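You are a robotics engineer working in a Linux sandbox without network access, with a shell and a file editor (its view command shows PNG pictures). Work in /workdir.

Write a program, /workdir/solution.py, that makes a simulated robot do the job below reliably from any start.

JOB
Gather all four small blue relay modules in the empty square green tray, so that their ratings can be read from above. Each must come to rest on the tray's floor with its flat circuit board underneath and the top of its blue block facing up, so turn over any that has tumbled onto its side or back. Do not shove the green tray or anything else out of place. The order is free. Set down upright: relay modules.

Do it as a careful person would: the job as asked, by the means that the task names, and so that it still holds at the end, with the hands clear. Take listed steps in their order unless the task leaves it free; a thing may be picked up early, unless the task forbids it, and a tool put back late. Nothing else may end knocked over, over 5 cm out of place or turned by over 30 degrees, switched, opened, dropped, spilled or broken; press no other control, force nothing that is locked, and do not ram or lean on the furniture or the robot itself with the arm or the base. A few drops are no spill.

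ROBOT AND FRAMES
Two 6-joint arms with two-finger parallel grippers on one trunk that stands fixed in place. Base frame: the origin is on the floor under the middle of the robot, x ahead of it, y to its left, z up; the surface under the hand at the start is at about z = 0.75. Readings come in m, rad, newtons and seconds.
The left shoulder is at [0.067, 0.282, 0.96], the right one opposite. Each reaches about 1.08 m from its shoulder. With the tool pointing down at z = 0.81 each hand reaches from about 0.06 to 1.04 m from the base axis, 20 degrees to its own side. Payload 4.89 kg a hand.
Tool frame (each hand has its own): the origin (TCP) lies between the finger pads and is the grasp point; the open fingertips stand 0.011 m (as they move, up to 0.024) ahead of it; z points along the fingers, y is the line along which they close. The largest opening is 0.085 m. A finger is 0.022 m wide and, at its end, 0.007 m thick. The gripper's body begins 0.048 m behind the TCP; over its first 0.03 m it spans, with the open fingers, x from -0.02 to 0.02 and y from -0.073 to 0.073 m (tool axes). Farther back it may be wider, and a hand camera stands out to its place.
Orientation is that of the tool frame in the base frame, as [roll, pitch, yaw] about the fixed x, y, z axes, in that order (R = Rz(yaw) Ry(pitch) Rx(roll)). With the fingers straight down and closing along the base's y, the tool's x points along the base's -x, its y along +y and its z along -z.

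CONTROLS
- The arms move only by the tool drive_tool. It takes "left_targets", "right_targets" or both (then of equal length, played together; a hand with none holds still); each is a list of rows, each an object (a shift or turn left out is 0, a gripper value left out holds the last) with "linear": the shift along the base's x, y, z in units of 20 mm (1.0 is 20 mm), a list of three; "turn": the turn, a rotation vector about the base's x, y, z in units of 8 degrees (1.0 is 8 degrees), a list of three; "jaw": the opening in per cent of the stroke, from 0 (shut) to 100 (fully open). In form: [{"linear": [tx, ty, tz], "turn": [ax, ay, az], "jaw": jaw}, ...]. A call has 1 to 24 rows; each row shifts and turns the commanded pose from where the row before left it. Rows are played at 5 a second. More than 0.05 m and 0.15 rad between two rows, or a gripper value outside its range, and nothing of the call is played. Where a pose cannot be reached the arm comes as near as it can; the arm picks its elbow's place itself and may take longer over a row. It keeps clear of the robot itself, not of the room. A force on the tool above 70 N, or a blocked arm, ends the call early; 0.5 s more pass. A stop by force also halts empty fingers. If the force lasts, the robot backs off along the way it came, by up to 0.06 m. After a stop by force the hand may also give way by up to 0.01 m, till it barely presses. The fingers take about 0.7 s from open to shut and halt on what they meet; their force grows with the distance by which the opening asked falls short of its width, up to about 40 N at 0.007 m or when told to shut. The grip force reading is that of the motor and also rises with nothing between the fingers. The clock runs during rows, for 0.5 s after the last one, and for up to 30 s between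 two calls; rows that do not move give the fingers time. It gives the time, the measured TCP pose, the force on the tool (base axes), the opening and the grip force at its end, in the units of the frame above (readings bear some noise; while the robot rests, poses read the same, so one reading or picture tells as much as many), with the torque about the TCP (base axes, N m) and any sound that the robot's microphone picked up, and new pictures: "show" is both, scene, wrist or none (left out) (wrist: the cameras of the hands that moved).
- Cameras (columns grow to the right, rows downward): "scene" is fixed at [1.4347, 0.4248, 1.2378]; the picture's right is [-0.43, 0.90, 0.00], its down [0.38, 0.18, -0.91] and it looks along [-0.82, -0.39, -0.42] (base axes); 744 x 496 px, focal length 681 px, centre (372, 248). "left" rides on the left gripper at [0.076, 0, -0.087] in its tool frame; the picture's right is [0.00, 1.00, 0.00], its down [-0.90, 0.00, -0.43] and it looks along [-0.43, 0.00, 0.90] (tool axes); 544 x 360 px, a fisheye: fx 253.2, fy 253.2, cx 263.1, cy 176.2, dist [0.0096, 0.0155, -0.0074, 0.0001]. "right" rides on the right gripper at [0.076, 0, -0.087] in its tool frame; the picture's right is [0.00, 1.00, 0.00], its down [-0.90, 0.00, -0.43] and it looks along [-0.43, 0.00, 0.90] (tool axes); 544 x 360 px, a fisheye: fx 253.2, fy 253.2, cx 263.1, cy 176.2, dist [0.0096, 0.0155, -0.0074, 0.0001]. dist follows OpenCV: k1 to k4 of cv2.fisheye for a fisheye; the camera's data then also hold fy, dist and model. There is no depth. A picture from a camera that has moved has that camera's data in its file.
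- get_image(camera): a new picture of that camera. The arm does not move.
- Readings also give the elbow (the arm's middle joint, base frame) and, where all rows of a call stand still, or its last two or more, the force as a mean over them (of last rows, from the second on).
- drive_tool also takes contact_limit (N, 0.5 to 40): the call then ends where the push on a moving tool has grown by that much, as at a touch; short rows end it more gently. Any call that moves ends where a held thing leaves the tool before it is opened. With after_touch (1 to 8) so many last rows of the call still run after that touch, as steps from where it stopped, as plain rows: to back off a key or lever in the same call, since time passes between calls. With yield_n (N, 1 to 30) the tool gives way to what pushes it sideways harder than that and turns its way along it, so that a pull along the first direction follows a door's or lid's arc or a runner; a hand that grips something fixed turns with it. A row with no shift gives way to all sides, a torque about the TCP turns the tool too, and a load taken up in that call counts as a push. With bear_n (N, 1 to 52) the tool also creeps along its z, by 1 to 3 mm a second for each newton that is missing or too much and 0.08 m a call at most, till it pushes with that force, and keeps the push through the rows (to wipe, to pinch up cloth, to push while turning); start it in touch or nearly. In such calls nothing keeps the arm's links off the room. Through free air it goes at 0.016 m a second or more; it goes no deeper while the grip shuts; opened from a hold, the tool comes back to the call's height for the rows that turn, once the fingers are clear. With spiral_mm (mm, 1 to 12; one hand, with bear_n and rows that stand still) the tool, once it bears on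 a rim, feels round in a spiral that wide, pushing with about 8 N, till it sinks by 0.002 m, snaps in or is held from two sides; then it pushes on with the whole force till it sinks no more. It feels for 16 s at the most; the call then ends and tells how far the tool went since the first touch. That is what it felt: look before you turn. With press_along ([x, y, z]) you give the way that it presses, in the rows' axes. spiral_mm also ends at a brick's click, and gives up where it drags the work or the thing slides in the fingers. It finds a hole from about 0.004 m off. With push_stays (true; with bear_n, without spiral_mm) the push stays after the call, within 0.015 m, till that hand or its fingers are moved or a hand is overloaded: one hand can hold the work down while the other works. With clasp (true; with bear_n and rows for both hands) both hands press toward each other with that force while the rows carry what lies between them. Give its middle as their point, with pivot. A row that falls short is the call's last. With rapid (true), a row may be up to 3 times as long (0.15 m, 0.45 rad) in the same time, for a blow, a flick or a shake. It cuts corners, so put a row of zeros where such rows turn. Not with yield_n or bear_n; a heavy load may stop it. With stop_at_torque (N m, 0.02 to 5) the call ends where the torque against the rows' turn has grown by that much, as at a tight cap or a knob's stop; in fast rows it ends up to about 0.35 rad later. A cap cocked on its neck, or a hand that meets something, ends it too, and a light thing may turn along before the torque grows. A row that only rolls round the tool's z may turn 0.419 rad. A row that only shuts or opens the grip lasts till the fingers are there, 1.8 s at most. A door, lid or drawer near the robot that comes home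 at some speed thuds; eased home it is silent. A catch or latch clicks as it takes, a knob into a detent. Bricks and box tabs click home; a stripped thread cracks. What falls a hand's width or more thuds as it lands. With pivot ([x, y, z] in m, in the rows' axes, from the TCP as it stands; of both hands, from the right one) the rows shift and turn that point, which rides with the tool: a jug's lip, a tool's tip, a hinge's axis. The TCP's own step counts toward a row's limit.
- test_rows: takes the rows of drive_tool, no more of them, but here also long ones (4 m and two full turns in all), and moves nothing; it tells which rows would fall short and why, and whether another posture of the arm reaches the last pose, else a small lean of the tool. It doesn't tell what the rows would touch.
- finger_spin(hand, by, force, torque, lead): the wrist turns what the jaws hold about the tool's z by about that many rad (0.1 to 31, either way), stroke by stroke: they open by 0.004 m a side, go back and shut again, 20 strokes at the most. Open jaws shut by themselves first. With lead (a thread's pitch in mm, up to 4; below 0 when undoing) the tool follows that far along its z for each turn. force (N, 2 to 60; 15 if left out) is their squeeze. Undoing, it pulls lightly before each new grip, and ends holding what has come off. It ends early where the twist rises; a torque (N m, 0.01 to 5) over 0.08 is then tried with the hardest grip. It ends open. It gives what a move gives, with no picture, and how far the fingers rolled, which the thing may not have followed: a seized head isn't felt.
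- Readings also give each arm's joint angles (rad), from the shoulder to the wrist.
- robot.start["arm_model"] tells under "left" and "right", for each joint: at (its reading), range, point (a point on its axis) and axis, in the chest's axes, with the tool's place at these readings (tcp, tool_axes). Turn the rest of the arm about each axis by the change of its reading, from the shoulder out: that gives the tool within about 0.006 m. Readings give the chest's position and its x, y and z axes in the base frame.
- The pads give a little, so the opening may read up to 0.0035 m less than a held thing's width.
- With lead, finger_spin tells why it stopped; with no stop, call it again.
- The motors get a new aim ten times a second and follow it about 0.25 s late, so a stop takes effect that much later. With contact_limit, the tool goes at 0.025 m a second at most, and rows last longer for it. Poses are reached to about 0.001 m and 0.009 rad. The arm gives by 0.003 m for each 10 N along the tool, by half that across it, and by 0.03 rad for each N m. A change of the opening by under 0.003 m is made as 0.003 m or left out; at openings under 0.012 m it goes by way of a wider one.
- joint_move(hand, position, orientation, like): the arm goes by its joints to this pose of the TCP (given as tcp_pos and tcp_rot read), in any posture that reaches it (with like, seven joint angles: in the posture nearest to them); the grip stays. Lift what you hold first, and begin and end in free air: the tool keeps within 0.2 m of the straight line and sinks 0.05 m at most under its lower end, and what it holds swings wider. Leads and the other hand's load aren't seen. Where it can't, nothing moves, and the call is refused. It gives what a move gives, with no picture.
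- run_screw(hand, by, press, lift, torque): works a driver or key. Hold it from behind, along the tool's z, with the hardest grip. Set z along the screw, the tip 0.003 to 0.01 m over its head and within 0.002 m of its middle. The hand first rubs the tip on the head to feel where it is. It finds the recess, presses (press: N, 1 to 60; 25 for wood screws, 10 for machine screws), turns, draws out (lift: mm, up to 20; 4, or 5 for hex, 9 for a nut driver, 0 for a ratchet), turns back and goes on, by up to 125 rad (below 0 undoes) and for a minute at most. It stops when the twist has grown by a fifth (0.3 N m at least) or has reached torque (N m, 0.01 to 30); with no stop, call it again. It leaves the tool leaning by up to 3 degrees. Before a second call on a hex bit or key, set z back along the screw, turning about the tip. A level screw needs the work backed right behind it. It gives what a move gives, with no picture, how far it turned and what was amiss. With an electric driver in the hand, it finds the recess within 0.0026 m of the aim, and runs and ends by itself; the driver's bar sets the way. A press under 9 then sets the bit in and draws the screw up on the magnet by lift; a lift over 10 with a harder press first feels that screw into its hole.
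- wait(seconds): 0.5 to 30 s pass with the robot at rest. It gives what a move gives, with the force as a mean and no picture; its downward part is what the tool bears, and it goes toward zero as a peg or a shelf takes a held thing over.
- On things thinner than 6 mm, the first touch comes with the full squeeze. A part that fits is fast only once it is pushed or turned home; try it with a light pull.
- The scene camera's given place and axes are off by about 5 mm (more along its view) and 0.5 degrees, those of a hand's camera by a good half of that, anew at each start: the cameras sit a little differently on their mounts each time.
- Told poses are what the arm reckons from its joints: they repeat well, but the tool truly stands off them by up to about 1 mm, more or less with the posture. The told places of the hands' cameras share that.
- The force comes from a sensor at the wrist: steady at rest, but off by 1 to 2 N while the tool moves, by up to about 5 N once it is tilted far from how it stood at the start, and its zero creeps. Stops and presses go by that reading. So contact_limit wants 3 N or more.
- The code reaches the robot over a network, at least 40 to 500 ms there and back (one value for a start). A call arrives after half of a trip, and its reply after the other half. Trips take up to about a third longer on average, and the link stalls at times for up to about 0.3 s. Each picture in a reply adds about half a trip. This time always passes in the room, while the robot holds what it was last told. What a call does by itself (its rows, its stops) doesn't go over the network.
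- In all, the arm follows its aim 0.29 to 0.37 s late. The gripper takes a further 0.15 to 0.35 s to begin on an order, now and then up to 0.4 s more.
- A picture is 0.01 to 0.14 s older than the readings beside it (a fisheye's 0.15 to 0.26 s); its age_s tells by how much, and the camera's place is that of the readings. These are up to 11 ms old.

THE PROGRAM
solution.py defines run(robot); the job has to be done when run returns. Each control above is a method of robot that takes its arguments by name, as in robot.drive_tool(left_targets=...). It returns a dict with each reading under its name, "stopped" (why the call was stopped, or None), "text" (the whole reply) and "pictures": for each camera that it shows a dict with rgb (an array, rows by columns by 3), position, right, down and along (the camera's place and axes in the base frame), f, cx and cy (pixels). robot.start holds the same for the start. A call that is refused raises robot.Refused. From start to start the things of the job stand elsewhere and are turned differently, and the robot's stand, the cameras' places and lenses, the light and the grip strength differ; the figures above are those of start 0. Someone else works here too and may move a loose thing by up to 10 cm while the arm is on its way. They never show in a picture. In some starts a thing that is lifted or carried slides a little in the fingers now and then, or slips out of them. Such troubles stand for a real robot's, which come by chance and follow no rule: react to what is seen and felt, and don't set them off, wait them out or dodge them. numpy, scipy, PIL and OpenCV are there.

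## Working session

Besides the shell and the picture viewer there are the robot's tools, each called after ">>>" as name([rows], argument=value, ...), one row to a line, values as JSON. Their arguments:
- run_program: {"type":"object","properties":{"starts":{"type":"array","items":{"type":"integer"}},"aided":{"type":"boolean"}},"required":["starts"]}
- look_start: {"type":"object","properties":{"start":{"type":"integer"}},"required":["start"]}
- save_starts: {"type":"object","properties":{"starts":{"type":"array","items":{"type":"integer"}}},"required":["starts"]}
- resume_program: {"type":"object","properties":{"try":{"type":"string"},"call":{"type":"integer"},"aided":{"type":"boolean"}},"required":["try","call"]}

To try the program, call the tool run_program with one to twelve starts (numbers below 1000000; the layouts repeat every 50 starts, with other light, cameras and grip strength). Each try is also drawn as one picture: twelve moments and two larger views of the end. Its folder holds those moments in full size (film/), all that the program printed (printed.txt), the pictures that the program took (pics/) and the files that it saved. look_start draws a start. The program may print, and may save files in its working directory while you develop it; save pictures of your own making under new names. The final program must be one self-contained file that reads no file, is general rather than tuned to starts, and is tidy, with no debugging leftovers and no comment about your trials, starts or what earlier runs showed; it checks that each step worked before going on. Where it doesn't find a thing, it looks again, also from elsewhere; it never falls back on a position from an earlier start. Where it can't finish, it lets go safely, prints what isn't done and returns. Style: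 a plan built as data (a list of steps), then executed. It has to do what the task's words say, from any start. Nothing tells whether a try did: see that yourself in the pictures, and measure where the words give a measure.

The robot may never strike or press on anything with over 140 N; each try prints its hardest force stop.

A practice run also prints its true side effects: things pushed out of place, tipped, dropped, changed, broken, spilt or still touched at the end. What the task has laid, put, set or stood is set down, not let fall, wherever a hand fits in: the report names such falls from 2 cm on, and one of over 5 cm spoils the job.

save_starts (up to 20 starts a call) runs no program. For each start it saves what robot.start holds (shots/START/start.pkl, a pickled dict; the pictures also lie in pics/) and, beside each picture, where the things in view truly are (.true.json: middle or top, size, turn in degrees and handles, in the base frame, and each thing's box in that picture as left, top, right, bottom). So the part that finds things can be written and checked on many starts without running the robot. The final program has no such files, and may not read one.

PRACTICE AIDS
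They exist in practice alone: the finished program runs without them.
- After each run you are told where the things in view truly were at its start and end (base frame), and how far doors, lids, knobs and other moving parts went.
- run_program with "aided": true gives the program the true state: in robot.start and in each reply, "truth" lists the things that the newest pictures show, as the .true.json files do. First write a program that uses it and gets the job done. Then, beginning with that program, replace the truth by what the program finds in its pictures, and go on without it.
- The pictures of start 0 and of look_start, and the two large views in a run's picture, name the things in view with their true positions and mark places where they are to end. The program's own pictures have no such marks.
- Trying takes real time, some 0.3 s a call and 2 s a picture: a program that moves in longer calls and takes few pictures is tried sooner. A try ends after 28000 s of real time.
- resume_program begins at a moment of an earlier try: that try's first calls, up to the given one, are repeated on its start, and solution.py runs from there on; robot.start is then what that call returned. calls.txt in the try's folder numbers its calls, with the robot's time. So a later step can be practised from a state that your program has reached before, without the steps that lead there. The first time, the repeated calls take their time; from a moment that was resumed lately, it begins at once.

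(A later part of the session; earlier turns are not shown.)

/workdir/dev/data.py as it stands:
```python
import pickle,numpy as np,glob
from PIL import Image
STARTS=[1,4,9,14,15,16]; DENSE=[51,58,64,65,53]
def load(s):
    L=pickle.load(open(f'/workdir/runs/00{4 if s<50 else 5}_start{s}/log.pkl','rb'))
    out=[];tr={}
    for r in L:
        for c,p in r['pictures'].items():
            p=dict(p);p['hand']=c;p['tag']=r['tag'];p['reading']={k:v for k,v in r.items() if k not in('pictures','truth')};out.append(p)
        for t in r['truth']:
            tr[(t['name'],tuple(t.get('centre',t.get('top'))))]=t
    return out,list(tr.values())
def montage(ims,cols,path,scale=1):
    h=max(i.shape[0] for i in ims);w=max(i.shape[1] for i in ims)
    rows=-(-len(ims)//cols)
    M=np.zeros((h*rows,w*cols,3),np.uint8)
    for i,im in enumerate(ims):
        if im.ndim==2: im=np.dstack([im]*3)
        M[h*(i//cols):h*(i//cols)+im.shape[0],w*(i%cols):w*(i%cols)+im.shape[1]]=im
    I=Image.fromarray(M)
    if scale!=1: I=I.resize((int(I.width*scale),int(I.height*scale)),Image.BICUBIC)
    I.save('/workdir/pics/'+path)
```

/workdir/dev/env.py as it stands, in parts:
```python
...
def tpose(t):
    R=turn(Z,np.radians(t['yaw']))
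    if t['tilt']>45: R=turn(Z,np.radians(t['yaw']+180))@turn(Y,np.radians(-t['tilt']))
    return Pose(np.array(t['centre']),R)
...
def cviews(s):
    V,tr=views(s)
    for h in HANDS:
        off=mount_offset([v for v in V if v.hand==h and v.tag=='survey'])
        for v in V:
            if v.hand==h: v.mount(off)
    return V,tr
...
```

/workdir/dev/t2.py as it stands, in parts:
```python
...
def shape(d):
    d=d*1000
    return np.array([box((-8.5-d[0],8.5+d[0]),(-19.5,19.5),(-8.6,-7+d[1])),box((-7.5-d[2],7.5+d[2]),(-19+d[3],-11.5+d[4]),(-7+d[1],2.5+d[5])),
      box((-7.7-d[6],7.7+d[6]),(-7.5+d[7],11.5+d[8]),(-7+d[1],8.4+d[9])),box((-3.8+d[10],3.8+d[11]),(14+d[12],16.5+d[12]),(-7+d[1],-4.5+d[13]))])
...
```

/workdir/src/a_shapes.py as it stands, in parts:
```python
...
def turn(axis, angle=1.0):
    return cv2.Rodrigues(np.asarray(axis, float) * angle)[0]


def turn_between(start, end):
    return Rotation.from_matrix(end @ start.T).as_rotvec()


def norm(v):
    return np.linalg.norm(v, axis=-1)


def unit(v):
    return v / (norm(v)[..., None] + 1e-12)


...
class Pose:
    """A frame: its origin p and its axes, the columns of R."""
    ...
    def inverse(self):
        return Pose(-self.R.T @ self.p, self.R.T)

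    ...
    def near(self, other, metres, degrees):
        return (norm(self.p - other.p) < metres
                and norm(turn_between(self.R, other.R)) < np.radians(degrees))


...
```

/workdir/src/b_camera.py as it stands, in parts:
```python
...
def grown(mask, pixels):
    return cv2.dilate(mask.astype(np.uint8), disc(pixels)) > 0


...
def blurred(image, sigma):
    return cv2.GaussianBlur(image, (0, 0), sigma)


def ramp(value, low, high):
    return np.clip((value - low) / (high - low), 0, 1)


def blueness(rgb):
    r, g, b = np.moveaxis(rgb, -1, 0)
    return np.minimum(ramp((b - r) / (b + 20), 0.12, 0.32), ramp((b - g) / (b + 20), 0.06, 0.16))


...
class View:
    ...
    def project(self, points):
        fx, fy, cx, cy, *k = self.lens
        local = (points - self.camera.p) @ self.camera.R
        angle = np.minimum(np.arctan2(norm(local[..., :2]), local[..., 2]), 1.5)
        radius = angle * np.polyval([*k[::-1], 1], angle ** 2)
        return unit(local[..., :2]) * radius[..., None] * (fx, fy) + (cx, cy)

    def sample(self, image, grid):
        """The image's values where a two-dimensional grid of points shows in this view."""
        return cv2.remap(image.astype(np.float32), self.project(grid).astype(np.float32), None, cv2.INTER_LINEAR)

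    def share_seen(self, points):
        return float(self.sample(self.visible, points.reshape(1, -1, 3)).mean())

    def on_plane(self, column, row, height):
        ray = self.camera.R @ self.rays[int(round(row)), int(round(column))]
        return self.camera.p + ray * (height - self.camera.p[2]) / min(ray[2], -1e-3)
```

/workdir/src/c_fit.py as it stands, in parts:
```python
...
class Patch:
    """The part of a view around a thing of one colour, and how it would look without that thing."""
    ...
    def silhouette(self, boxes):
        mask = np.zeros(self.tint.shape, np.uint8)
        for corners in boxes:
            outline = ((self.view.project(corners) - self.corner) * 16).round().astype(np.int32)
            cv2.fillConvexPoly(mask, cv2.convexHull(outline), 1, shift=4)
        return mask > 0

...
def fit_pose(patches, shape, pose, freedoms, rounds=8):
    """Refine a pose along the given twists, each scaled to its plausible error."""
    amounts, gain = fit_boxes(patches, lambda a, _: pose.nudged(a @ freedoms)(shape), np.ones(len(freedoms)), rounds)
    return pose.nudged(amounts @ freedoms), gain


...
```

View /workdir/pics/a.png

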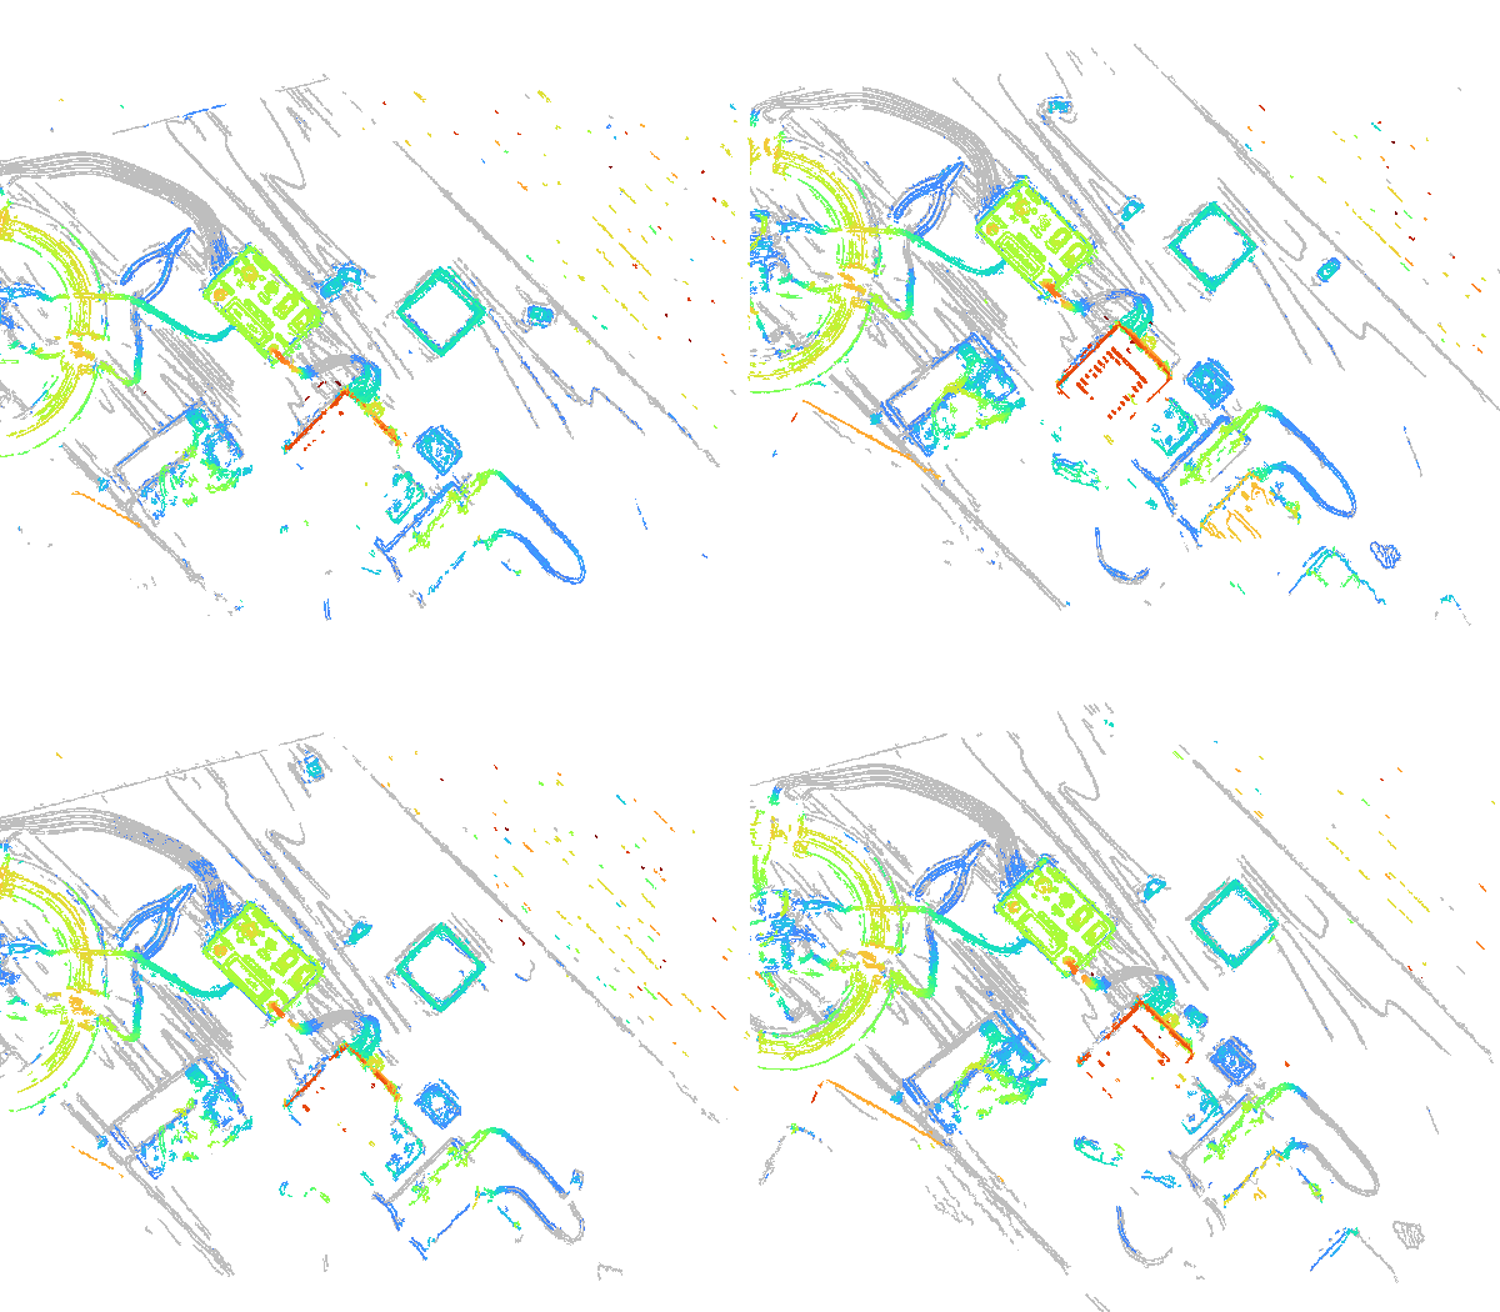

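```bash
cd /workdir; cat > src/d_stereo.py <<'E'


# ---------------------------------------------------------------------------- stereo

def plane_grid(low, high, cell, height):
    xs, ys = np.meshgrid(np.arange(low[0], high[0], cell), np.arange(low[1], high[1], cell))
    return np.dstack([xs, ys, np.full_like(xs, height)])


class TopView:
    """A view redrawn on the table's plane, ready for stereo matching."""

    CELL = 1.6 * MM

    def __init__(self, view):
        self.eye = view.camera.p
        self.height = self.eye[2] - TABLE
        middle = view.on_plane(view.lens[2], view.lens[3], TABLE)[:2]
        self.corner = middle - 1.1 * self.height
        grid = plane_grid(self.corner, middle + 1.1 * self.height, self.CELL, TABLE)
        self.places = grid[..., :2]
        valid = (view.sample(view.visible, grid) > 0.99).astype(np.float32)
        shade = np.log(view.sample(blurred(view.rgb, 0.6), grid) + 25) * valid[..., None]
        local_mean = blurred(shade, 2.5) / (blurred(valid, 2.5)[..., None] + 1e-6)
        self.detail = (shade - local_mean) * valid[..., None]
        levels = np.clip((blurred(shade, 0.6) - 3.2) * 100, 0, 255).astype(np.uint8)
        self.valid = ~grown(valid == 0, 3)
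        self.edges = (cv2.Canny(levels, 12, 24, L2gradient=True) > 0) & self.valid

    def warp_from(self, other, rise):
        """The other top view as it would show here if everything stood that far above the table."""
        mine, theirs = 1 - rise / self.height, 1 - rise / other.height
        origin = other.eye[:2] + (self.eye[:2] + (self.corner - self.eye[:2]) * mine - other.eye[:2]) / theirs
        matrix = np.c_[mine / theirs * np.eye(2), (origin - other.corner) / self.CELL]
        return cv2.warpAffine(other.detail, matrix, self.edges.shape[::-1],
                              flags=cv2.INTER_LINEAR | cv2.WARP_INVERSE_MAP)

    def edge_points(self, others):
        """This view's edges as points in space, and the places where the room's floor shows instead."""
        def window_sum(image):
            return cv2.GaussianBlur(cv2.transform(image, np.ones((1, 3))), (9, 9), 2.0)[self.edges]

        rises = np.r_[-TABLE + np.array([-0.06, 0, 0.06]), self.height * (1 - 1 / np.arange(0.92, 2.6, 0.022))]
        energy = window_sum(self.detail ** 2)
        matches = np.empty((len(rises), len(others), len(energy)), np.float32)
        for (i, rise), (j, other) in itertools.product(enumerate(rises), enumerate(others)):
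            warped = self.warp_from(other, rise)
            matches[i, j] = 2 * window_sum(warped * self.detail) / (window_sum(warped ** 2) + energy)
        scores = np.sort(matches, axis=1)[:, -2:].mean(axis=1)
        peak, best = scores.argmax(axis=0), scores.max(axis=0)
        away = np.abs(np.arange(len(rises))[:, None] - peak)
        rival = np.where(away > 5, scores, -1).max(axis=0)
        weights = np.exp(20 * (scores - best)) * (away <= 2)
        rise = rises @ weights / weights.sum(axis=0)
        sure = (best > 0.7) & (1 - rival > 1.4 * (1 - best) + 0.02)
        places = self.places[self.edges]
        points = np.c_[self.eye[:2] + (places - self.eye[:2]) * (1 - rise / self.height)[:, None], TABLE + rise]
        return points[sure & (rise > -0.015)], places[sure & (rise < -0.6)]

    def shows(self, mask, points):
        """Whether each point falls on the mask."""
        places = self.eye[:2] + (points[:, :2] - self.eye[:2]) / (1 - (points[:, 2:] - TABLE) / self.height)
        cells = np.clip(((places - self.corner) / self.CELL).round().astype(int), -1, mask.shape[::-1])
        return np.pad(mask, (0, 1))[cells[:, 1], cells[:, 0]]


def confirmed(clouds, within):
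    """The points that another view found too, and that don't stand alone."""
    points = np.vstack(clouds)
    support = sum(cKDTree(cloud).query(points, distance_upper_bound=within)[0] < within for cloud in clouds)
    points = points[support >= 2]
    return points[cKDTree(points).query_ball_point(points, 2 * within, return_length=True) >= 10]


def stereo_points(views):
    """Points on the edges of the things on the table, and places of its plane that lie beyond its rim."""
    tops = [TopView(view) for view in views]
    clouds, voids = zip(*(top.edge_points(sorted(tops, key=lambda other: norm(other.eye - top.eye))[1:5])
                          for top in tops))
    points = confirmed(clouds, 3 * MM)
    in_view = sum(top.shows(top.valid, points) for top in tops)
    on_edge = sum(top.shows(grown(top.edges, 2), points) for top in tops)
    return points[on_edge >= 0.55 * in_view], confirmed(voids, 4 * MM)
E
cat > src/e_find.py <<'E'


# ---------------------------------------------------------------------------- finding things

# How a module can lie on a flat surface: upright, on either side, on its back, on either end.
RESTS = [turn(axis, np.radians(angle)) for axis, angle in
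         ((Y, 0), (Y, 94), (Y, -94), (Y, 180), (X, 93), (X, -115))]
GOOD_MATCH = 0.72


def relay_blueness(rgb):
    """The sky blue of a relay's block, as against the navy and violet of handles and cases."""
    r, g, b = np.moveaxis(rgb, -1, 0)
    return blueness(rgb) * ramp((g - r) / np.maximum(b - r, 1), 0.15, 0.3) * ramp(b - r, 25, 45)


def underside(pose):
    return pose(MODULE_CORNERS)[:, 2].min()


def standing(R, place, surface):
    """The pose of a module that rests on a surface at the given height."""
    return Pose(np.r_[place[:2], surface - (MODULE_CORNERS @ R[2]).min()], R)


def tilt(R):
    return np.degrees(np.arccos(np.clip(R[2, 2], -1, 1)))


def boxes_of(poses):
    return [corners for pose in poses for corners in pose(MODULE)]


def match_of(patches, boxes):
    """From 0 to 1: how fully the colour fills the model's outline without spilling over it."""
    filled, total = 0.0, 40.0
    for patch in patches:
        inside = patch.silhouette(boxes)
        core = ~grown(~inside, 1) & patch.usable
        reach = 2 + 5 * MM * patch.view.lens[0] / norm(boxes[0][0] - patch.view.camera.p)
        around = grown(inside, reach) & ~grown(inside, 1) & patch.usable
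        filled += patch.tint[core].sum()
        total += core.sum() + patch.tint[around].sum()
    return filled / total


def spread_views(views, points, count):
    """A few near views that show the points from directions as different as can be."""
    centre = points.reshape(-1, 3).mean(axis=0)
    views, chosen = [view for view in views if view.share_seen(points) > 0.7], []

    def merit(view):
        way = view.camera.p - centre
        apart = min([norm(unit(way) - unit(other.camera.p - centre)) for other in chosen], default=1)
        return min(apart, 0.6) / norm(way) ** 2

    while views and len(chosen) < count:
        chosen.append(max(views, key=merit))
        views.remove(chosen[-1])
    return chosen


def coloured_spots(views, tint_of, size, heights):
    """Points that look coloured, in blobs of about that size, from most views; with those views."""
    blobs, lines = [], []
    for view in views:
        pixels = size * view.lens[0] / (view.camera.p[2] - TABLE)
        blob = blurred(tint_of(blurred(view.rgb, 0.6)) * view.visible, 0.25 * pixels)
        peaks = (blob > 0.45) & (blob >= cv2.dilate(blob, np.ones((9, 9))))
        blobs.append(blob)
        lines += [[view.on_plane(*middle, height) for height in heights]
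                  for middle in cv2.connectedComponentsWithStats(peaks.astype(np.uint8))[3][1:]]
    if not lines:
        return []
    lines = np.array(lines)
    colour = np.array([view.sample(blob, lines) for view, blob in zip(views, blobs)])
    weight = np.array([view.sample(view.visible, lines) * unit(view.camera.p - lines)[..., 2] ** 4 for view in views])
    support = (colour * weight).sum(axis=0) / (weight.sum(axis=0) + 0.4 * weight.max(axis=0) + 0.05)
    spots = []
    for line in np.argsort(-support.max(axis=1)):
        level = support[line].argmax()
        point = lines[line, level]
        if support[line, level] > 0.3 and all(norm(point - other) > size for other, _ in spots):
            spots.append((point, [view for view, c in zip(views, colour[:, line, level]) if c > 0.4]))
    return spots


def rough_poses(patches, shape, centre, orientations, cell):
    """For each orientation, the score and pose near the centre where the outline covers the most colour."""
    grids = [plane_grid(centre - 50 * cell, centre + 50.5 * cell, cell, centre[2] + rise)
             for rise in (-4 * MM, 0, 4 * MM)]
    maps = [[cv2.remap(((2 * patch.tint - 1) * patch.usable).astype(np.float32),
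                       (patch.view.project(grid) - patch.corner).astype(np.float32), None, cv2.INTER_LINEAR)
             for grid in grids] for patch in patches]
    found = []
    for R in orientations:
        boxes, scores = shape @ R.T, 0
        for patch, levels in zip(patches, maps):
            way = centre - patch.view.camera.p
            outline = np.zeros((65, 65), np.float32)
            for corners in (boxes[..., :2] - boxes[..., 2:] * way[:2] / way[2]) / cell + 32:
                cv2.fillConvexPoly(outline, cv2.convexHull((corners * 16).astype(np.int32)), 1, shift=4)
            scores = scores + np.array([cv2.matchTemplate(level, outline, cv2.TM_CCORR) for level in levels])
        level, row, column = np.unravel_index(scores.argmax(), scores.shape)
        found.append((scores.max(), Pose(grids[level][row + 32, column + 32], R)))
    return sorted(found, key=lambda item: -item[0])


def module_at(views, centre, others):
    """The pose of the module near a point, whichever way it lies, and how well it matches."""
    views = spread_views(views, centre + BLOCK, 4)
    if len(views) < 2:
        return None, 0.0
    patches = [Patch(view, centre, 40 * MM, blueness, boxes_of(others)) for view in views]
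    guesses = []
    for rest in RESTS:
        ranked = rough_poses(patches, MODULE, centre, [turn(Z, a * np.pi / 12) @ rest for a in range(24)], MM)
        guesses += [ranked[0], next(g for g in ranked if not g[1].near(ranked[0][1], 1, 60))]
    bar = 0.7 * max(score for score, _ in guesses)
    if bar < 100:
        return None, 0.0
    fits = [fit_pose(patches, MODULE, pose, LEVEL, rounds=7) for score, pose in guesses if score >= bar]
    fits.sort(key=lambda fit: -fit[1])
    flat, flat_gain = fit_pose(patches, MODULE, fits[0][0], LEVEL)
    leaning, leaning_gain = max((fit_pose(patches, MODULE, pose, ANY_WAY, rounds=12) for pose, _ in fits[:3]),
                                key=lambda fit: fit[1])
    pose = leaning if leaning_gain > 1.01 * flat_gain and not leaning.near(flat, 1, 8) else flat
    return pose, match_of(patches, pose(MODULE))


def find_modules(views, known, wanted, near=None, within=np.inf):
    """The poses of up to so many modules other than the known ones, the best matches first."""
    found = []
    for point, showing in coloured_spots(views, relay_blueness, 17 * MM, TABLE + np.arange(9, 150, 3) * MM)[:16]:
        others = known + [pose for pose, _ in found]
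        taken = any((np.abs(pose.inverse()(point)) < np.array([12, 22, 14]) * MM).all() for pose in others)
        if taken or (near is not None and norm((point - near)[:2]) > within):
            continue
        pose, match = module_at(showing, point, others)
        if match > GOOD_MATCH:
            found.append((pose, match))
        if sum(match > GOOD_MATCH + 0.08 for _, match in found) >= wanted:
            break
    return [pose for pose, _ in sorted(found, key=lambda item: -item[1])[:wanted]]


def track(views, shape, pose, freedoms, tint_of, ignore):
    """Refine the pose of a thing that should lie about there; gives the pose and how well it matches."""
    patches = [Patch(view, pose.p, norm(shape).max() + 12 * MM, tint_of, ignore) for view in views]
    pose, _ = fit_pose(patches, shape, pose, freedoms, rounds=12)
    return pose, match_of(patches, pose(shape))


def find_tray(views, ignore):
    for point, showing in coloured_spots(views, greenness, 80 * MM, [TABLE + 10 * MM])[:5]:
        centre = point - 10 * MM * Z
        showing = spread_views(showing, centre + TRAY, 4)
        if showing:
            patches = [Patch(view, centre, 0.12, greenness, ignore) for view in showing]
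            _, pose = rough_poses(patches, TRAY, centre, [turn(Z, a * np.pi / 36) for a in range(18)], 3 * MM)[0]
            pose, match = track(showing, TRAY, Pose(np.r_[pose.p[:2], TABLE], pose.R), SLIDING, greenness, ignore)
            if match > GOOD_MATCH:
                return pose
    return None
E
cd dev; cat > t6.py <<'E'
import env
from env import *
orig=env.module_at
def ma(views,centre,others):
    t=time.time(); pose,m=orig(views,centre,others)
    T=min(ms,key=lambda q:norm(q.p-centre))
    if pose is None: print('    none',centre)
    elif norm(T.p-centre)<0.025:
        a=np.degrees(norm(turn_between(T.R,pose.R))); print('    ok ',(pose.p-T.p).round(4)*1000,'%.1f deg match %.2f  t %.1f'%(a,m,time.time()-t),'BAD' if a>8 else '')
    else: print('    false',centre,'%.2f'%m)
    return pose,m
env.module_at=ma
for s in map(int,sys.argv[1:]):
    V,tr=cviews(s); S=[v for v in V if v.tag=='survey']
    ms=[tpose(t) for t in tr if t['name']=='relay module']
    t=[t for t in tr if t['name']=='pin tray' and 'top' in t][0]
    T=find_tray(S,[]); print(s,'tray',(T.p[:2]-t['top'][:2])*1000,np.degrees(np.arctan2(T.R[1,0],T.R[0,0])).round(1))
    find_modules(S,[],9)
    print('  close')
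    for tag in sorted({v.tag for v in V}-{'survey'}):
        c=np.array(eval(tag)); find_modules([v for v in V if v.tag==tag],[m for m in ms if norm(m.p-c)>0.005],1,c,0.03)
E
export OMP_NUM_THREADS=1 OPENBLAS_NUM_THREADS=1; (python3 t6.py 51 58 > o1 2>&1 & python3 t6.py 64 65 >o2 2>&1; wait); cat o1 o2
```

```text
51 tray [ 0.7324 -0.0337] 45.0
    ok  [-1.8 -0.3 -1.2] 0.9 deg match 0.77  t 1.6 
    ok  [-0.  -0.8 -1.6] 0.7 deg match 0.78  t 1.7 
    ok  [-1.  -0.2 -2.2] 0.3 deg match 0.70  t 1.6 
    none [0.7042 0.2744 0.759 ]
    false [ 0.6741 -0.4429  0.81  ] 0.41
    false [ 0.6729 -0.4604  0.816 ] 0.42
    false [ 0.6688 -0.5697  0.759 ] 0.57
    false [ 0.6775 -0.428   0.795 ] 0.46
    ok  [ 1.2  0.7 -1.9] 84.7 deg match 0.58  t 1.4 BAD
  close
    ok  [ 1.   0.2 -0.9] 0.5 deg match 0.84  t 1.3 
    ok  [0.8 0.4 0.2] 0.2 deg match 0.76  t 1.3 
    ok  [ 0.9  1.2 -2.9] 86.8 deg match 0.61  t 1.2 BAD
    ok  [ 0.9  1.2 -2.9] 86.8 deg match 0.61  t 1.2 BAD
    ok  [-1.3 -0.6 -0. ] 0.3 deg match 0.82  t 1.4 
58 tray [0.793  0.0682] 44.9
    ok  [ 0.2  0.5 -0.2] 0.6 deg match 0.81  t 1.7 
    ok  [-0.3 -0.8  0.4] 0.6 deg match 0.77  t 1.6 
    ok  [0.2 1.  0.2] 0.1 deg match 0.82  t 1.7 
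    ok  [ 1.5  0.7 -2.8] 85.3 deg match 0.61  t 1.6 BAD
    false [ 0.5637 -0.5313  0.759 ] 0.55
    false [ 0.5688 -0.4094  0.81  ] 0.45
    false [ 0.5677 -0.4335  0.813 ] 0.46
    ok  [ 1.8 -0.  -2.3] 85.6 deg match 0.68  t 1.6 BAD
    false [1.1336 0.9946 0.759 ] 0.44
    false [1.1047 1.0147 0.759 ] 0.39
    false [1.1636 1.0128 0.759 ] 0.39
    false [1.1974 0.9778 0.759 ] 0.38
    false [ 0.57   -0.3834  0.795 ] 0.41
  close
    ok  [ 0.6  0.2 -1.1] 0.0 deg match 0.89  t 1.4 
    ok  [-0.1 -1.2 -0.5] 0.6 deg match 0.83  t 1.3 
    ok  [ 1.3 -0.2 -1.3] 0.1 deg match 0.74  t 1.4 
    ok  [ 0.3  0.8 -0.2] 0.3 deg match 0.82  t 1.3 
64 tray [-1.317  -0.1241] 44.7
    ok  [-1.1 -0.7 -0.4] 0.1 deg match 0.73  t 1.5 
    ok  [-1.4 -0.6 -0.1] 0.4 deg match 0.78  t 1.5 
    ok  [ 0.1  0.1 -2.2] 0.0 deg match 0.69  t 1.6 
    false [ 0.6684 -0.5672  0.759 ] 0.56
    false [ 0.6741 -0.4459  0.81  ] 0.44
    ok  [-2.9 -0.2 -2.5] 92.9 deg match 0.69  t 1.3 BAD
    false [ 0.675  -0.4302  0.801 ] 0.44
    false [ 0.676  -0.4175  0.789 ] 0.45
  close
    ok  [-0.4  0.9 -0.7] 0.3 deg match 0.74  t 1.3 
    ok  [-1.1  0.5  0. ] 0.8 deg match 0.81  t 1.2 
    ok  [-0.8 -0.3 -0.2] 0.6 deg match 0.82  t 1.3 
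    ok  [-0.4 -0.5 -0.3] 0.7 deg match 0.81  t 1.3 
65 tray [-0.6976 -0.6453] 45.0
    ok  [-0.7 -0.2 -0.6] 0.4 deg match 0.80  t 1.6 
    ok  [-0.9 -0.2 -0.7] 0.5 deg match 0.78  t 1.6 
    ok  [-0.5  0.4  0.1] 0.1 deg match 0.84  t 1.7 
    ok  [-1.1 -0.2 -1.2] 0.1 deg match 0.85  t 1.7 
    none [ 0.5983 -0.4977  0.759 ]
    none [ 0.6032 -0.3816  0.813 ]
    false [ 0.6015 -0.3986  0.816 ] 0.44
    false [ 0.6041 -0.3648  0.804 ] 0.43
    none [ 0.6023 -0.4205  0.807 ]
  close
    ok  [-0.8  0.4 -0.8] 0.6 deg match 0.88  t 1.4 
    ok  [-1.2 -0.3 -0.7] 0.4 deg match 0.83  t 1.2 
    ok  [-1.3  0.2 -1.1] 0.1 deg match 0.88  t 1.4 
    ok  [-0.4 -0.2 -0.4] 0.6 deg match 0.85  t 1.3 
```

```bash
cd /workdir && ls -la . src dev runs && wc -l src/* dev/*.py && cat src/a_shapes.py src/b_camera.py
```

```text
.:
total 40
drwxr-xr-x  8 agent agent 4096 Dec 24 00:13 .
drwxr-xr-x 22 root  root  4096 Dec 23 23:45 ..
drwxr-xr-x  2 agent agent 4096 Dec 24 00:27 dev
drwxr-xr-x  2 agent agent 4096 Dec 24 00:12 pics
drwxr-xr-x 15 agent agent 4096 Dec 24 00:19 runs
drwxr-xr-x 22 agent agent 4096 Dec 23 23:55 shots
-rw-r--r--  1 agent agent 3590 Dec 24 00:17 solution.py
drwxr-xr-x  2 agent agent 4096 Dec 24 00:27 src
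drwxr-xr-x  3 agent agent 4096 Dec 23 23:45 start0
-rw-r--r--  1 agent agent 1026 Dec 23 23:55 tr.py

dev:
total 25372
drwxr-xr-x 2 agent agent    4096 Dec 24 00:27 .
drwxr-xr-x 8 agent agent    4096 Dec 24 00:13 ..
-rw-r--r-- 1 agent agent 4763408 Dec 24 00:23 cloud51.npy
-rw-r--r-- 1 agent agent 5586800 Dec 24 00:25 cloud53.npy
-rw-r--r-- 1 agent agent 5501936 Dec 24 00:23 cloud58.npy
-rw-r--r-- 1 agent agent 4362440 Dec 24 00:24 cloud64.npy
-rw-r--r-- 1 agent agent 5683664 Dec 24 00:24 cloud65.npy
-rw-r--r-- 1 agent agent    1016 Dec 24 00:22 data.py
-rw-r--r-- 1 agent agent    1128 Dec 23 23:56 e1.py
-rw-r--r-- 1 agent agent    3521 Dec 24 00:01 e2.py
-rw-r--r-- 1 agent agent    1298 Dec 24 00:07 e3.py
-rw-r--r-- 1 agent agent    1236 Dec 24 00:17 e4.py
-rw-r--r-- 1 agent agent    2363 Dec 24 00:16 env.py
-rw-r--r-- 1 agent agent    1141 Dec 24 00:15 mounts.pkl
-rw-r--r-- 1 agent agent    1538 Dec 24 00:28 o1
-rw-r--r-- 1 agent agent    1265 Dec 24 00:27 o2
-rw-r--r-- 1 agent agent    1173 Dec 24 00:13 t1.py
-rw-r--r-- 1 agent agent    1175 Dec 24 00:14 t2.py
-rw-r--r-- 1 agent agent    1368 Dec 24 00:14 t3.py
-rw-r--r-- 1 agent agent    1124 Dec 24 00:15 t4.py
-rw-r--r-- 1 agent agent     240 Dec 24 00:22 t5.py
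-rw-r--r-- 1 agent agent    1051 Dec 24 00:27 t6.py
-rw-r--r-- 1 agent agent    2354 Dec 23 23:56 xlib.py

runs:
total 60
drwxr-xr-x 15 agent agent 4096 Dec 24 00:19 .
drwxr-xr-x  8 agent agent 4096 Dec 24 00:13 ..
drwxr-xr-x  4 agent agent 4096 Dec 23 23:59 002_start0
drwxr-xr-x  4 agent agent 4096 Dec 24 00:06 003_start0
drwxr-xr-x  4 agent agent 4096 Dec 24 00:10 004_start1
drwxr-xr-x  4 agent agent 4096 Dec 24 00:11 004_start14
drwxr-xr-x  4 agent agent 4096 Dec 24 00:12 004_start15
drwxr-xr-x  4 agent agent 4096 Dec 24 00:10 004_start16
drwxr-xr-x  4 agent agent 4096 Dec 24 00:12 004_start4
drwxr-xr-x  4 agent agent 4096 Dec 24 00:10 004_start9
drwxr-xr-x  4 agent agent 4096 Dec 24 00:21 005_start51
drwxr-xr-x  4 agent agent 4096 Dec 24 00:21 005_start53
drwxr-xr-x  4 agent agent 4096 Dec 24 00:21 005_start58
drwxr-xr-x  4 agent agent 4096 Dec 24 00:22 005_start64
drwxr-xr-x  4 agent agent 4096 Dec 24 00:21 005_start65

src:
total 44
drwxr-xr-x 2 agent agent 4096 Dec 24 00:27 .
drwxr-xr-x 8 agent agent 4096 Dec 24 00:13 ..
-rw-r--r-- 1 agent agent 4423 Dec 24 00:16 a_shapes.py
-rw-r--r-- 1 agent agent 3332 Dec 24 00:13 b_camera.py
-rw-r--r-- 1 agent agent 6731 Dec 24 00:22 c_fit.py
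-rw-r--r-- 1 agent agent 4558 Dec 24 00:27 d_stereo.py
-rw-r--r-- 1 agent agent 7896 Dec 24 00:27 e_find.py
  123 src/a_shapes.py
   80 src/b_camera.py
  131 src/c_fit.py
   83 src/d_stereo.py
  164 src/e_find.py
   22 dev/data.py
   28 dev/e1.py
   68 dev/e2.py
   25 dev/e3.py
   25 dev/e4.py
   50 dev/env.py
   20 dev/t1.py
   20 dev/t2.py
   26 dev/t3.py
   23 dev/t4.py
    6 dev/t5.py
   21 dev/t6.py
   41 dev/xlib.py
  956 total
"""Gather the four relay modules upright in the green tray.

The hand cameras survey the bench: box models fitted to the pictures give the poses of the tray
and the modules, and stereo matching gives a height map of everything else. Each move of a module
is planned as a list of steps against that map and the arms' reach, executed, and checked by
looking again. A tumbled module is turned on a free patch of the table, a quarter turn at a time.
"""
import copy
import itertools
from collections import namedtuple
from dataclasses import dataclass, field
from functools import lru_cache

import cv2
import numpy as np
from scipy.spatial import cKDTree
from scipy.spatial.transform import Rotation

# ---------------------------------------------------------------------------- poses and shapes

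MM = 0.001
TABLE = 0.75
HANDS = ("left", "right")
X, Y, Z = np.eye(3)
POINTING_DOWN = np.diag([-1.0, 1.0, -1.0])


def turn(axis, angle=1.0):
    return cv2.Rodrigues(np.asarray(axis, float) * angle)[0]


def turn_between(start, end):
    return Rotation.from_matrix(end @ start.T).as_rotvec()


def norm(v):
    return np.linalg.norm(v, axis=-1)


def unit(v):
    return v / (norm(v)[..., None] + 1e-12)


@dataclass(eq=False)
class Pose:
    """A frame: its origin p and its axes, the columns of R."""
    p: np.ndarray
    R: np.ndarray

    def __matmul__(self, other):
        return Pose(self.p + self.R @ other.p, self.R @ other.R)

    def __call__(self, points):
        return points @ self.R.T + self.p

    def inverse(self):
        return Pose(-self.R.T @ self.p, self.R.T)

    def shifted(self, shift):
        return Pose(self.p + shift, self.R)

    def nudged(self, twist):
        return Pose(self.p + twist[:3], turn(twist[3:]) @ self.R)

    def near(self, other, metres, degrees):
        return (norm(self.p - other.p) < metres
                and norm(turn_between(self.R, other.R)) < np.radians(degrees))


def box(x, y, z):
    """The eight corners of a box whose spans are given in millimetres."""
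    return np.array(list(itertools.product(sorted(x), sorted(y), sorted(z)))) * MM


FACES = np.array([[0, 1, 3, 2], [4, 6, 7, 5], [0, 4, 5, 1], [2, 3, 7, 6], [0, 2, 6, 4], [1, 5, 7, 3]])

# A module's frame: x across, y from the terminal to the pin header, z from the board to the label.
BOARD = box((-8.5, 8.5), (-19.5, 19.5), (-7.7, -6.3))
TERMINAL = box((-7.4, 7.4), (-17.9, -10.6), (-6.3, 2.2))
BLOCK = box((-7.5, 7.5), (-6.4, 12.4), (-6.3, 8.3))
HEADER = box((-5.6, 2.6), (15.4, 17.9), (-6.3, -4.0))
SOLDER_PINS = box((-8.5, 8.5), (-19.5, 19.5), (-8.7, -7.7))
MODULE = np.array([BOARD, TERMINAL, BLOCK, HEADER])
MODULE_CORNERS = np.vstack([*MODULE, SOLDER_PINS])

# The tray's frame lies in the middle of its underside.
TRAY = np.array([box((-50, 50), (-50, 50), (0, 20))])


def fingertip(opening):
    """How far the fingertips stand ahead of the TCP; they swing forward as they close."""
    return np.sqrt(0.0571 ** 2 - (opening / 2 - 0.0049) ** 2) - 0.0328


def link(half_width, start, end, radius):
    """A flat link of the gripper between two joints (y, z), in millimetres."""
    dy, dz = np.subtract(end, start)
    shape = box((-half_width, half_width), (-radius, np.hypot(dy, dz) + radius), (-radius, radius))
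    return Pose(np.r_[0, start] * MM, turn(X, np.arctan2(dz, dy)))(shape)


def pad_boxes(opening):
    """The outermost part of both fingers, in the tool frame."""
    w, t = opening / 2 / MM, fingertip(opening) / MM
    return np.array([shape for s in (-1, 1) for shape in (
        box((-11, 11), (s * w, s * (w + 7)), (t - 38, t)),
        box((-8, 8), (s * (w + 7), s * (w + 13)), (t - 45, t - 5)))])


def finger_boxes(opening):
    """Both fingers with their links, and the palm, in the tool frame."""
    w, t = opening / 2 / MM, fingertip(opening) / MM
    knuckle_y, knuckle_z = np.interp(w, (0, 25, 43), (55, 62, 65)), np.interp(w, (0, 43), (-63, -87))
    boxes = [*pad_boxes(opening), box((-20, 20), (-40, 40), (-100, -64))]
    for s in (-1, 1):
        boxes += [link(19.5, (s * (w + 8), t - 45), (s * 13, -77), 5.5),
                  link(13.5, (s * (w + 8), t - 45), (s * (w + 25), t - 53), 5.5),
                  link(13.5, (s * (w + 25), t - 53), (s * knuckle_y, knuckle_z), 5.5)]
    return boxes


HAND_FITTINGS = [box((62, 94), (-13, 13), (-114, -80)), box((36, 70), (-6, 6), (-118, -98)),
                 box((-58, -30), (-18, 18), (-118, -75))]


# ---------------------------------------------------------------------------- pictures

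@lru_cache(maxsize=None)
def pixel_rays(shape, lens):
    """The unit ray of every pixel of a fisheye picture, in the camera's axes."""
    fx, fy, cx, cy, *k = lens
    rows, columns = np.indices(shape)
    flat = np.dstack([(columns - cx) / fx, (rows - cy) / fy])
    angles = np.linspace(0, 1.5, 600)
    angle = np.interp(norm(flat), angles * np.polyval([*k[::-1], 1], angles ** 2), angles)
    return np.dstack([unit(flat) * np.sin(angle)[..., None], np.cos(angle)]).astype(np.float32)


def grown(mask, pixels):
    return cv2.dilate(mask.astype(np.uint8), disc(pixels)) > 0


def disc(radius):
    offsets = np.arange(-int(radius), int(radius) + 1)
    return (np.hypot(offsets[:, None], offsets) <= radius + 0.3).astype(np.uint8)


def blurred(image, sigma):
    return cv2.GaussianBlur(image, (0, 0), sigma)


def ramp(value, low, high):
    return np.clip((value - low) / (high - low), 0, 1)


def blueness(rgb):
    r, g, b = np.moveaxis(rgb, -1, 0)
    return np.minimum(ramp((b - r) / (b + 20), 0.12, 0.32), ramp((b - g) / (b + 20), 0.06, 0.16))


def greenness(rgb):
    r, g, b = np.moveaxis(rgb, -1, 0)
    return np.minimum(ramp((g - r) / (g + 20), 0.04, 0.24), ramp((g - b) / (g + 20), 0.03, 0.12))


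class View:
    """A picture from a hand camera, with the state of that hand."""

    def __init__(self, picture, hand, tool, opening):
        self.hand, self.tool, self.opening = hand, tool, opening
        self.rgb = np.asarray(picture["rgb"], np.float32)
        self.lens = (picture["f"], picture["fy"], picture["cx"], picture["cy"], *picture["dist"])
        self.rays = pixel_rays(self.rgb.shape[:2], self.lens)
        axes = np.column_stack([picture[name] for name in ("right", "down", "along")])
        self.told = Pose(np.array(picture["position"], float), axes)
        self.mount(np.zeros(3))

    def mount(self, offset):
        """Correct the camera's place by an offset in tool axes, and mask out the hand itself."""
        self.camera = self.told.shifted(self.tool.R @ offset)
        hidden = (self.rays[..., 2] < np.cos(1.02)).astype(np.uint8)
        for corners in finger_boxes(self.opening):
            outline = cv2.convexHull(self.project(self.tool(corners)).round().astype(np.int32))
            cv2.fillConvexPoly(hidden, outline, 1)
        self.visible = ~grown(hidden, 2)

    def project(self, points):
        fx, fy, cx, cy, *k = self.lens
        local = (points - self.camera.p) @ self.camera.R
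        angle = np.minimum(np.arctan2(norm(local[..., :2]), local[..., 2]), 1.5)
        radius = angle * np.polyval([*k[::-1], 1], angle ** 2)
        return unit(local[..., :2]) * radius[..., None] * (fx, fy) + (cx, cy)

    def sample(self, image, grid):
        """The image's values where a two-dimensional grid of points shows in this view."""
        return cv2.remap(image.astype(np.float32), self.project(grid).astype(np.float32), None, cv2.INTER_LINEAR)

    def share_seen(self, points):
        return float(self.sample(self.visible, points.reshape(1, -1, 3)).mean())

    def on_plane(self, column, row, height):
        ray = self.camera.R @ self.rays[int(round(row)), int(round(column))]
        return self.camera.p + ray * (height - self.camera.p[2]) / min(ray[2], -1e-3)
```

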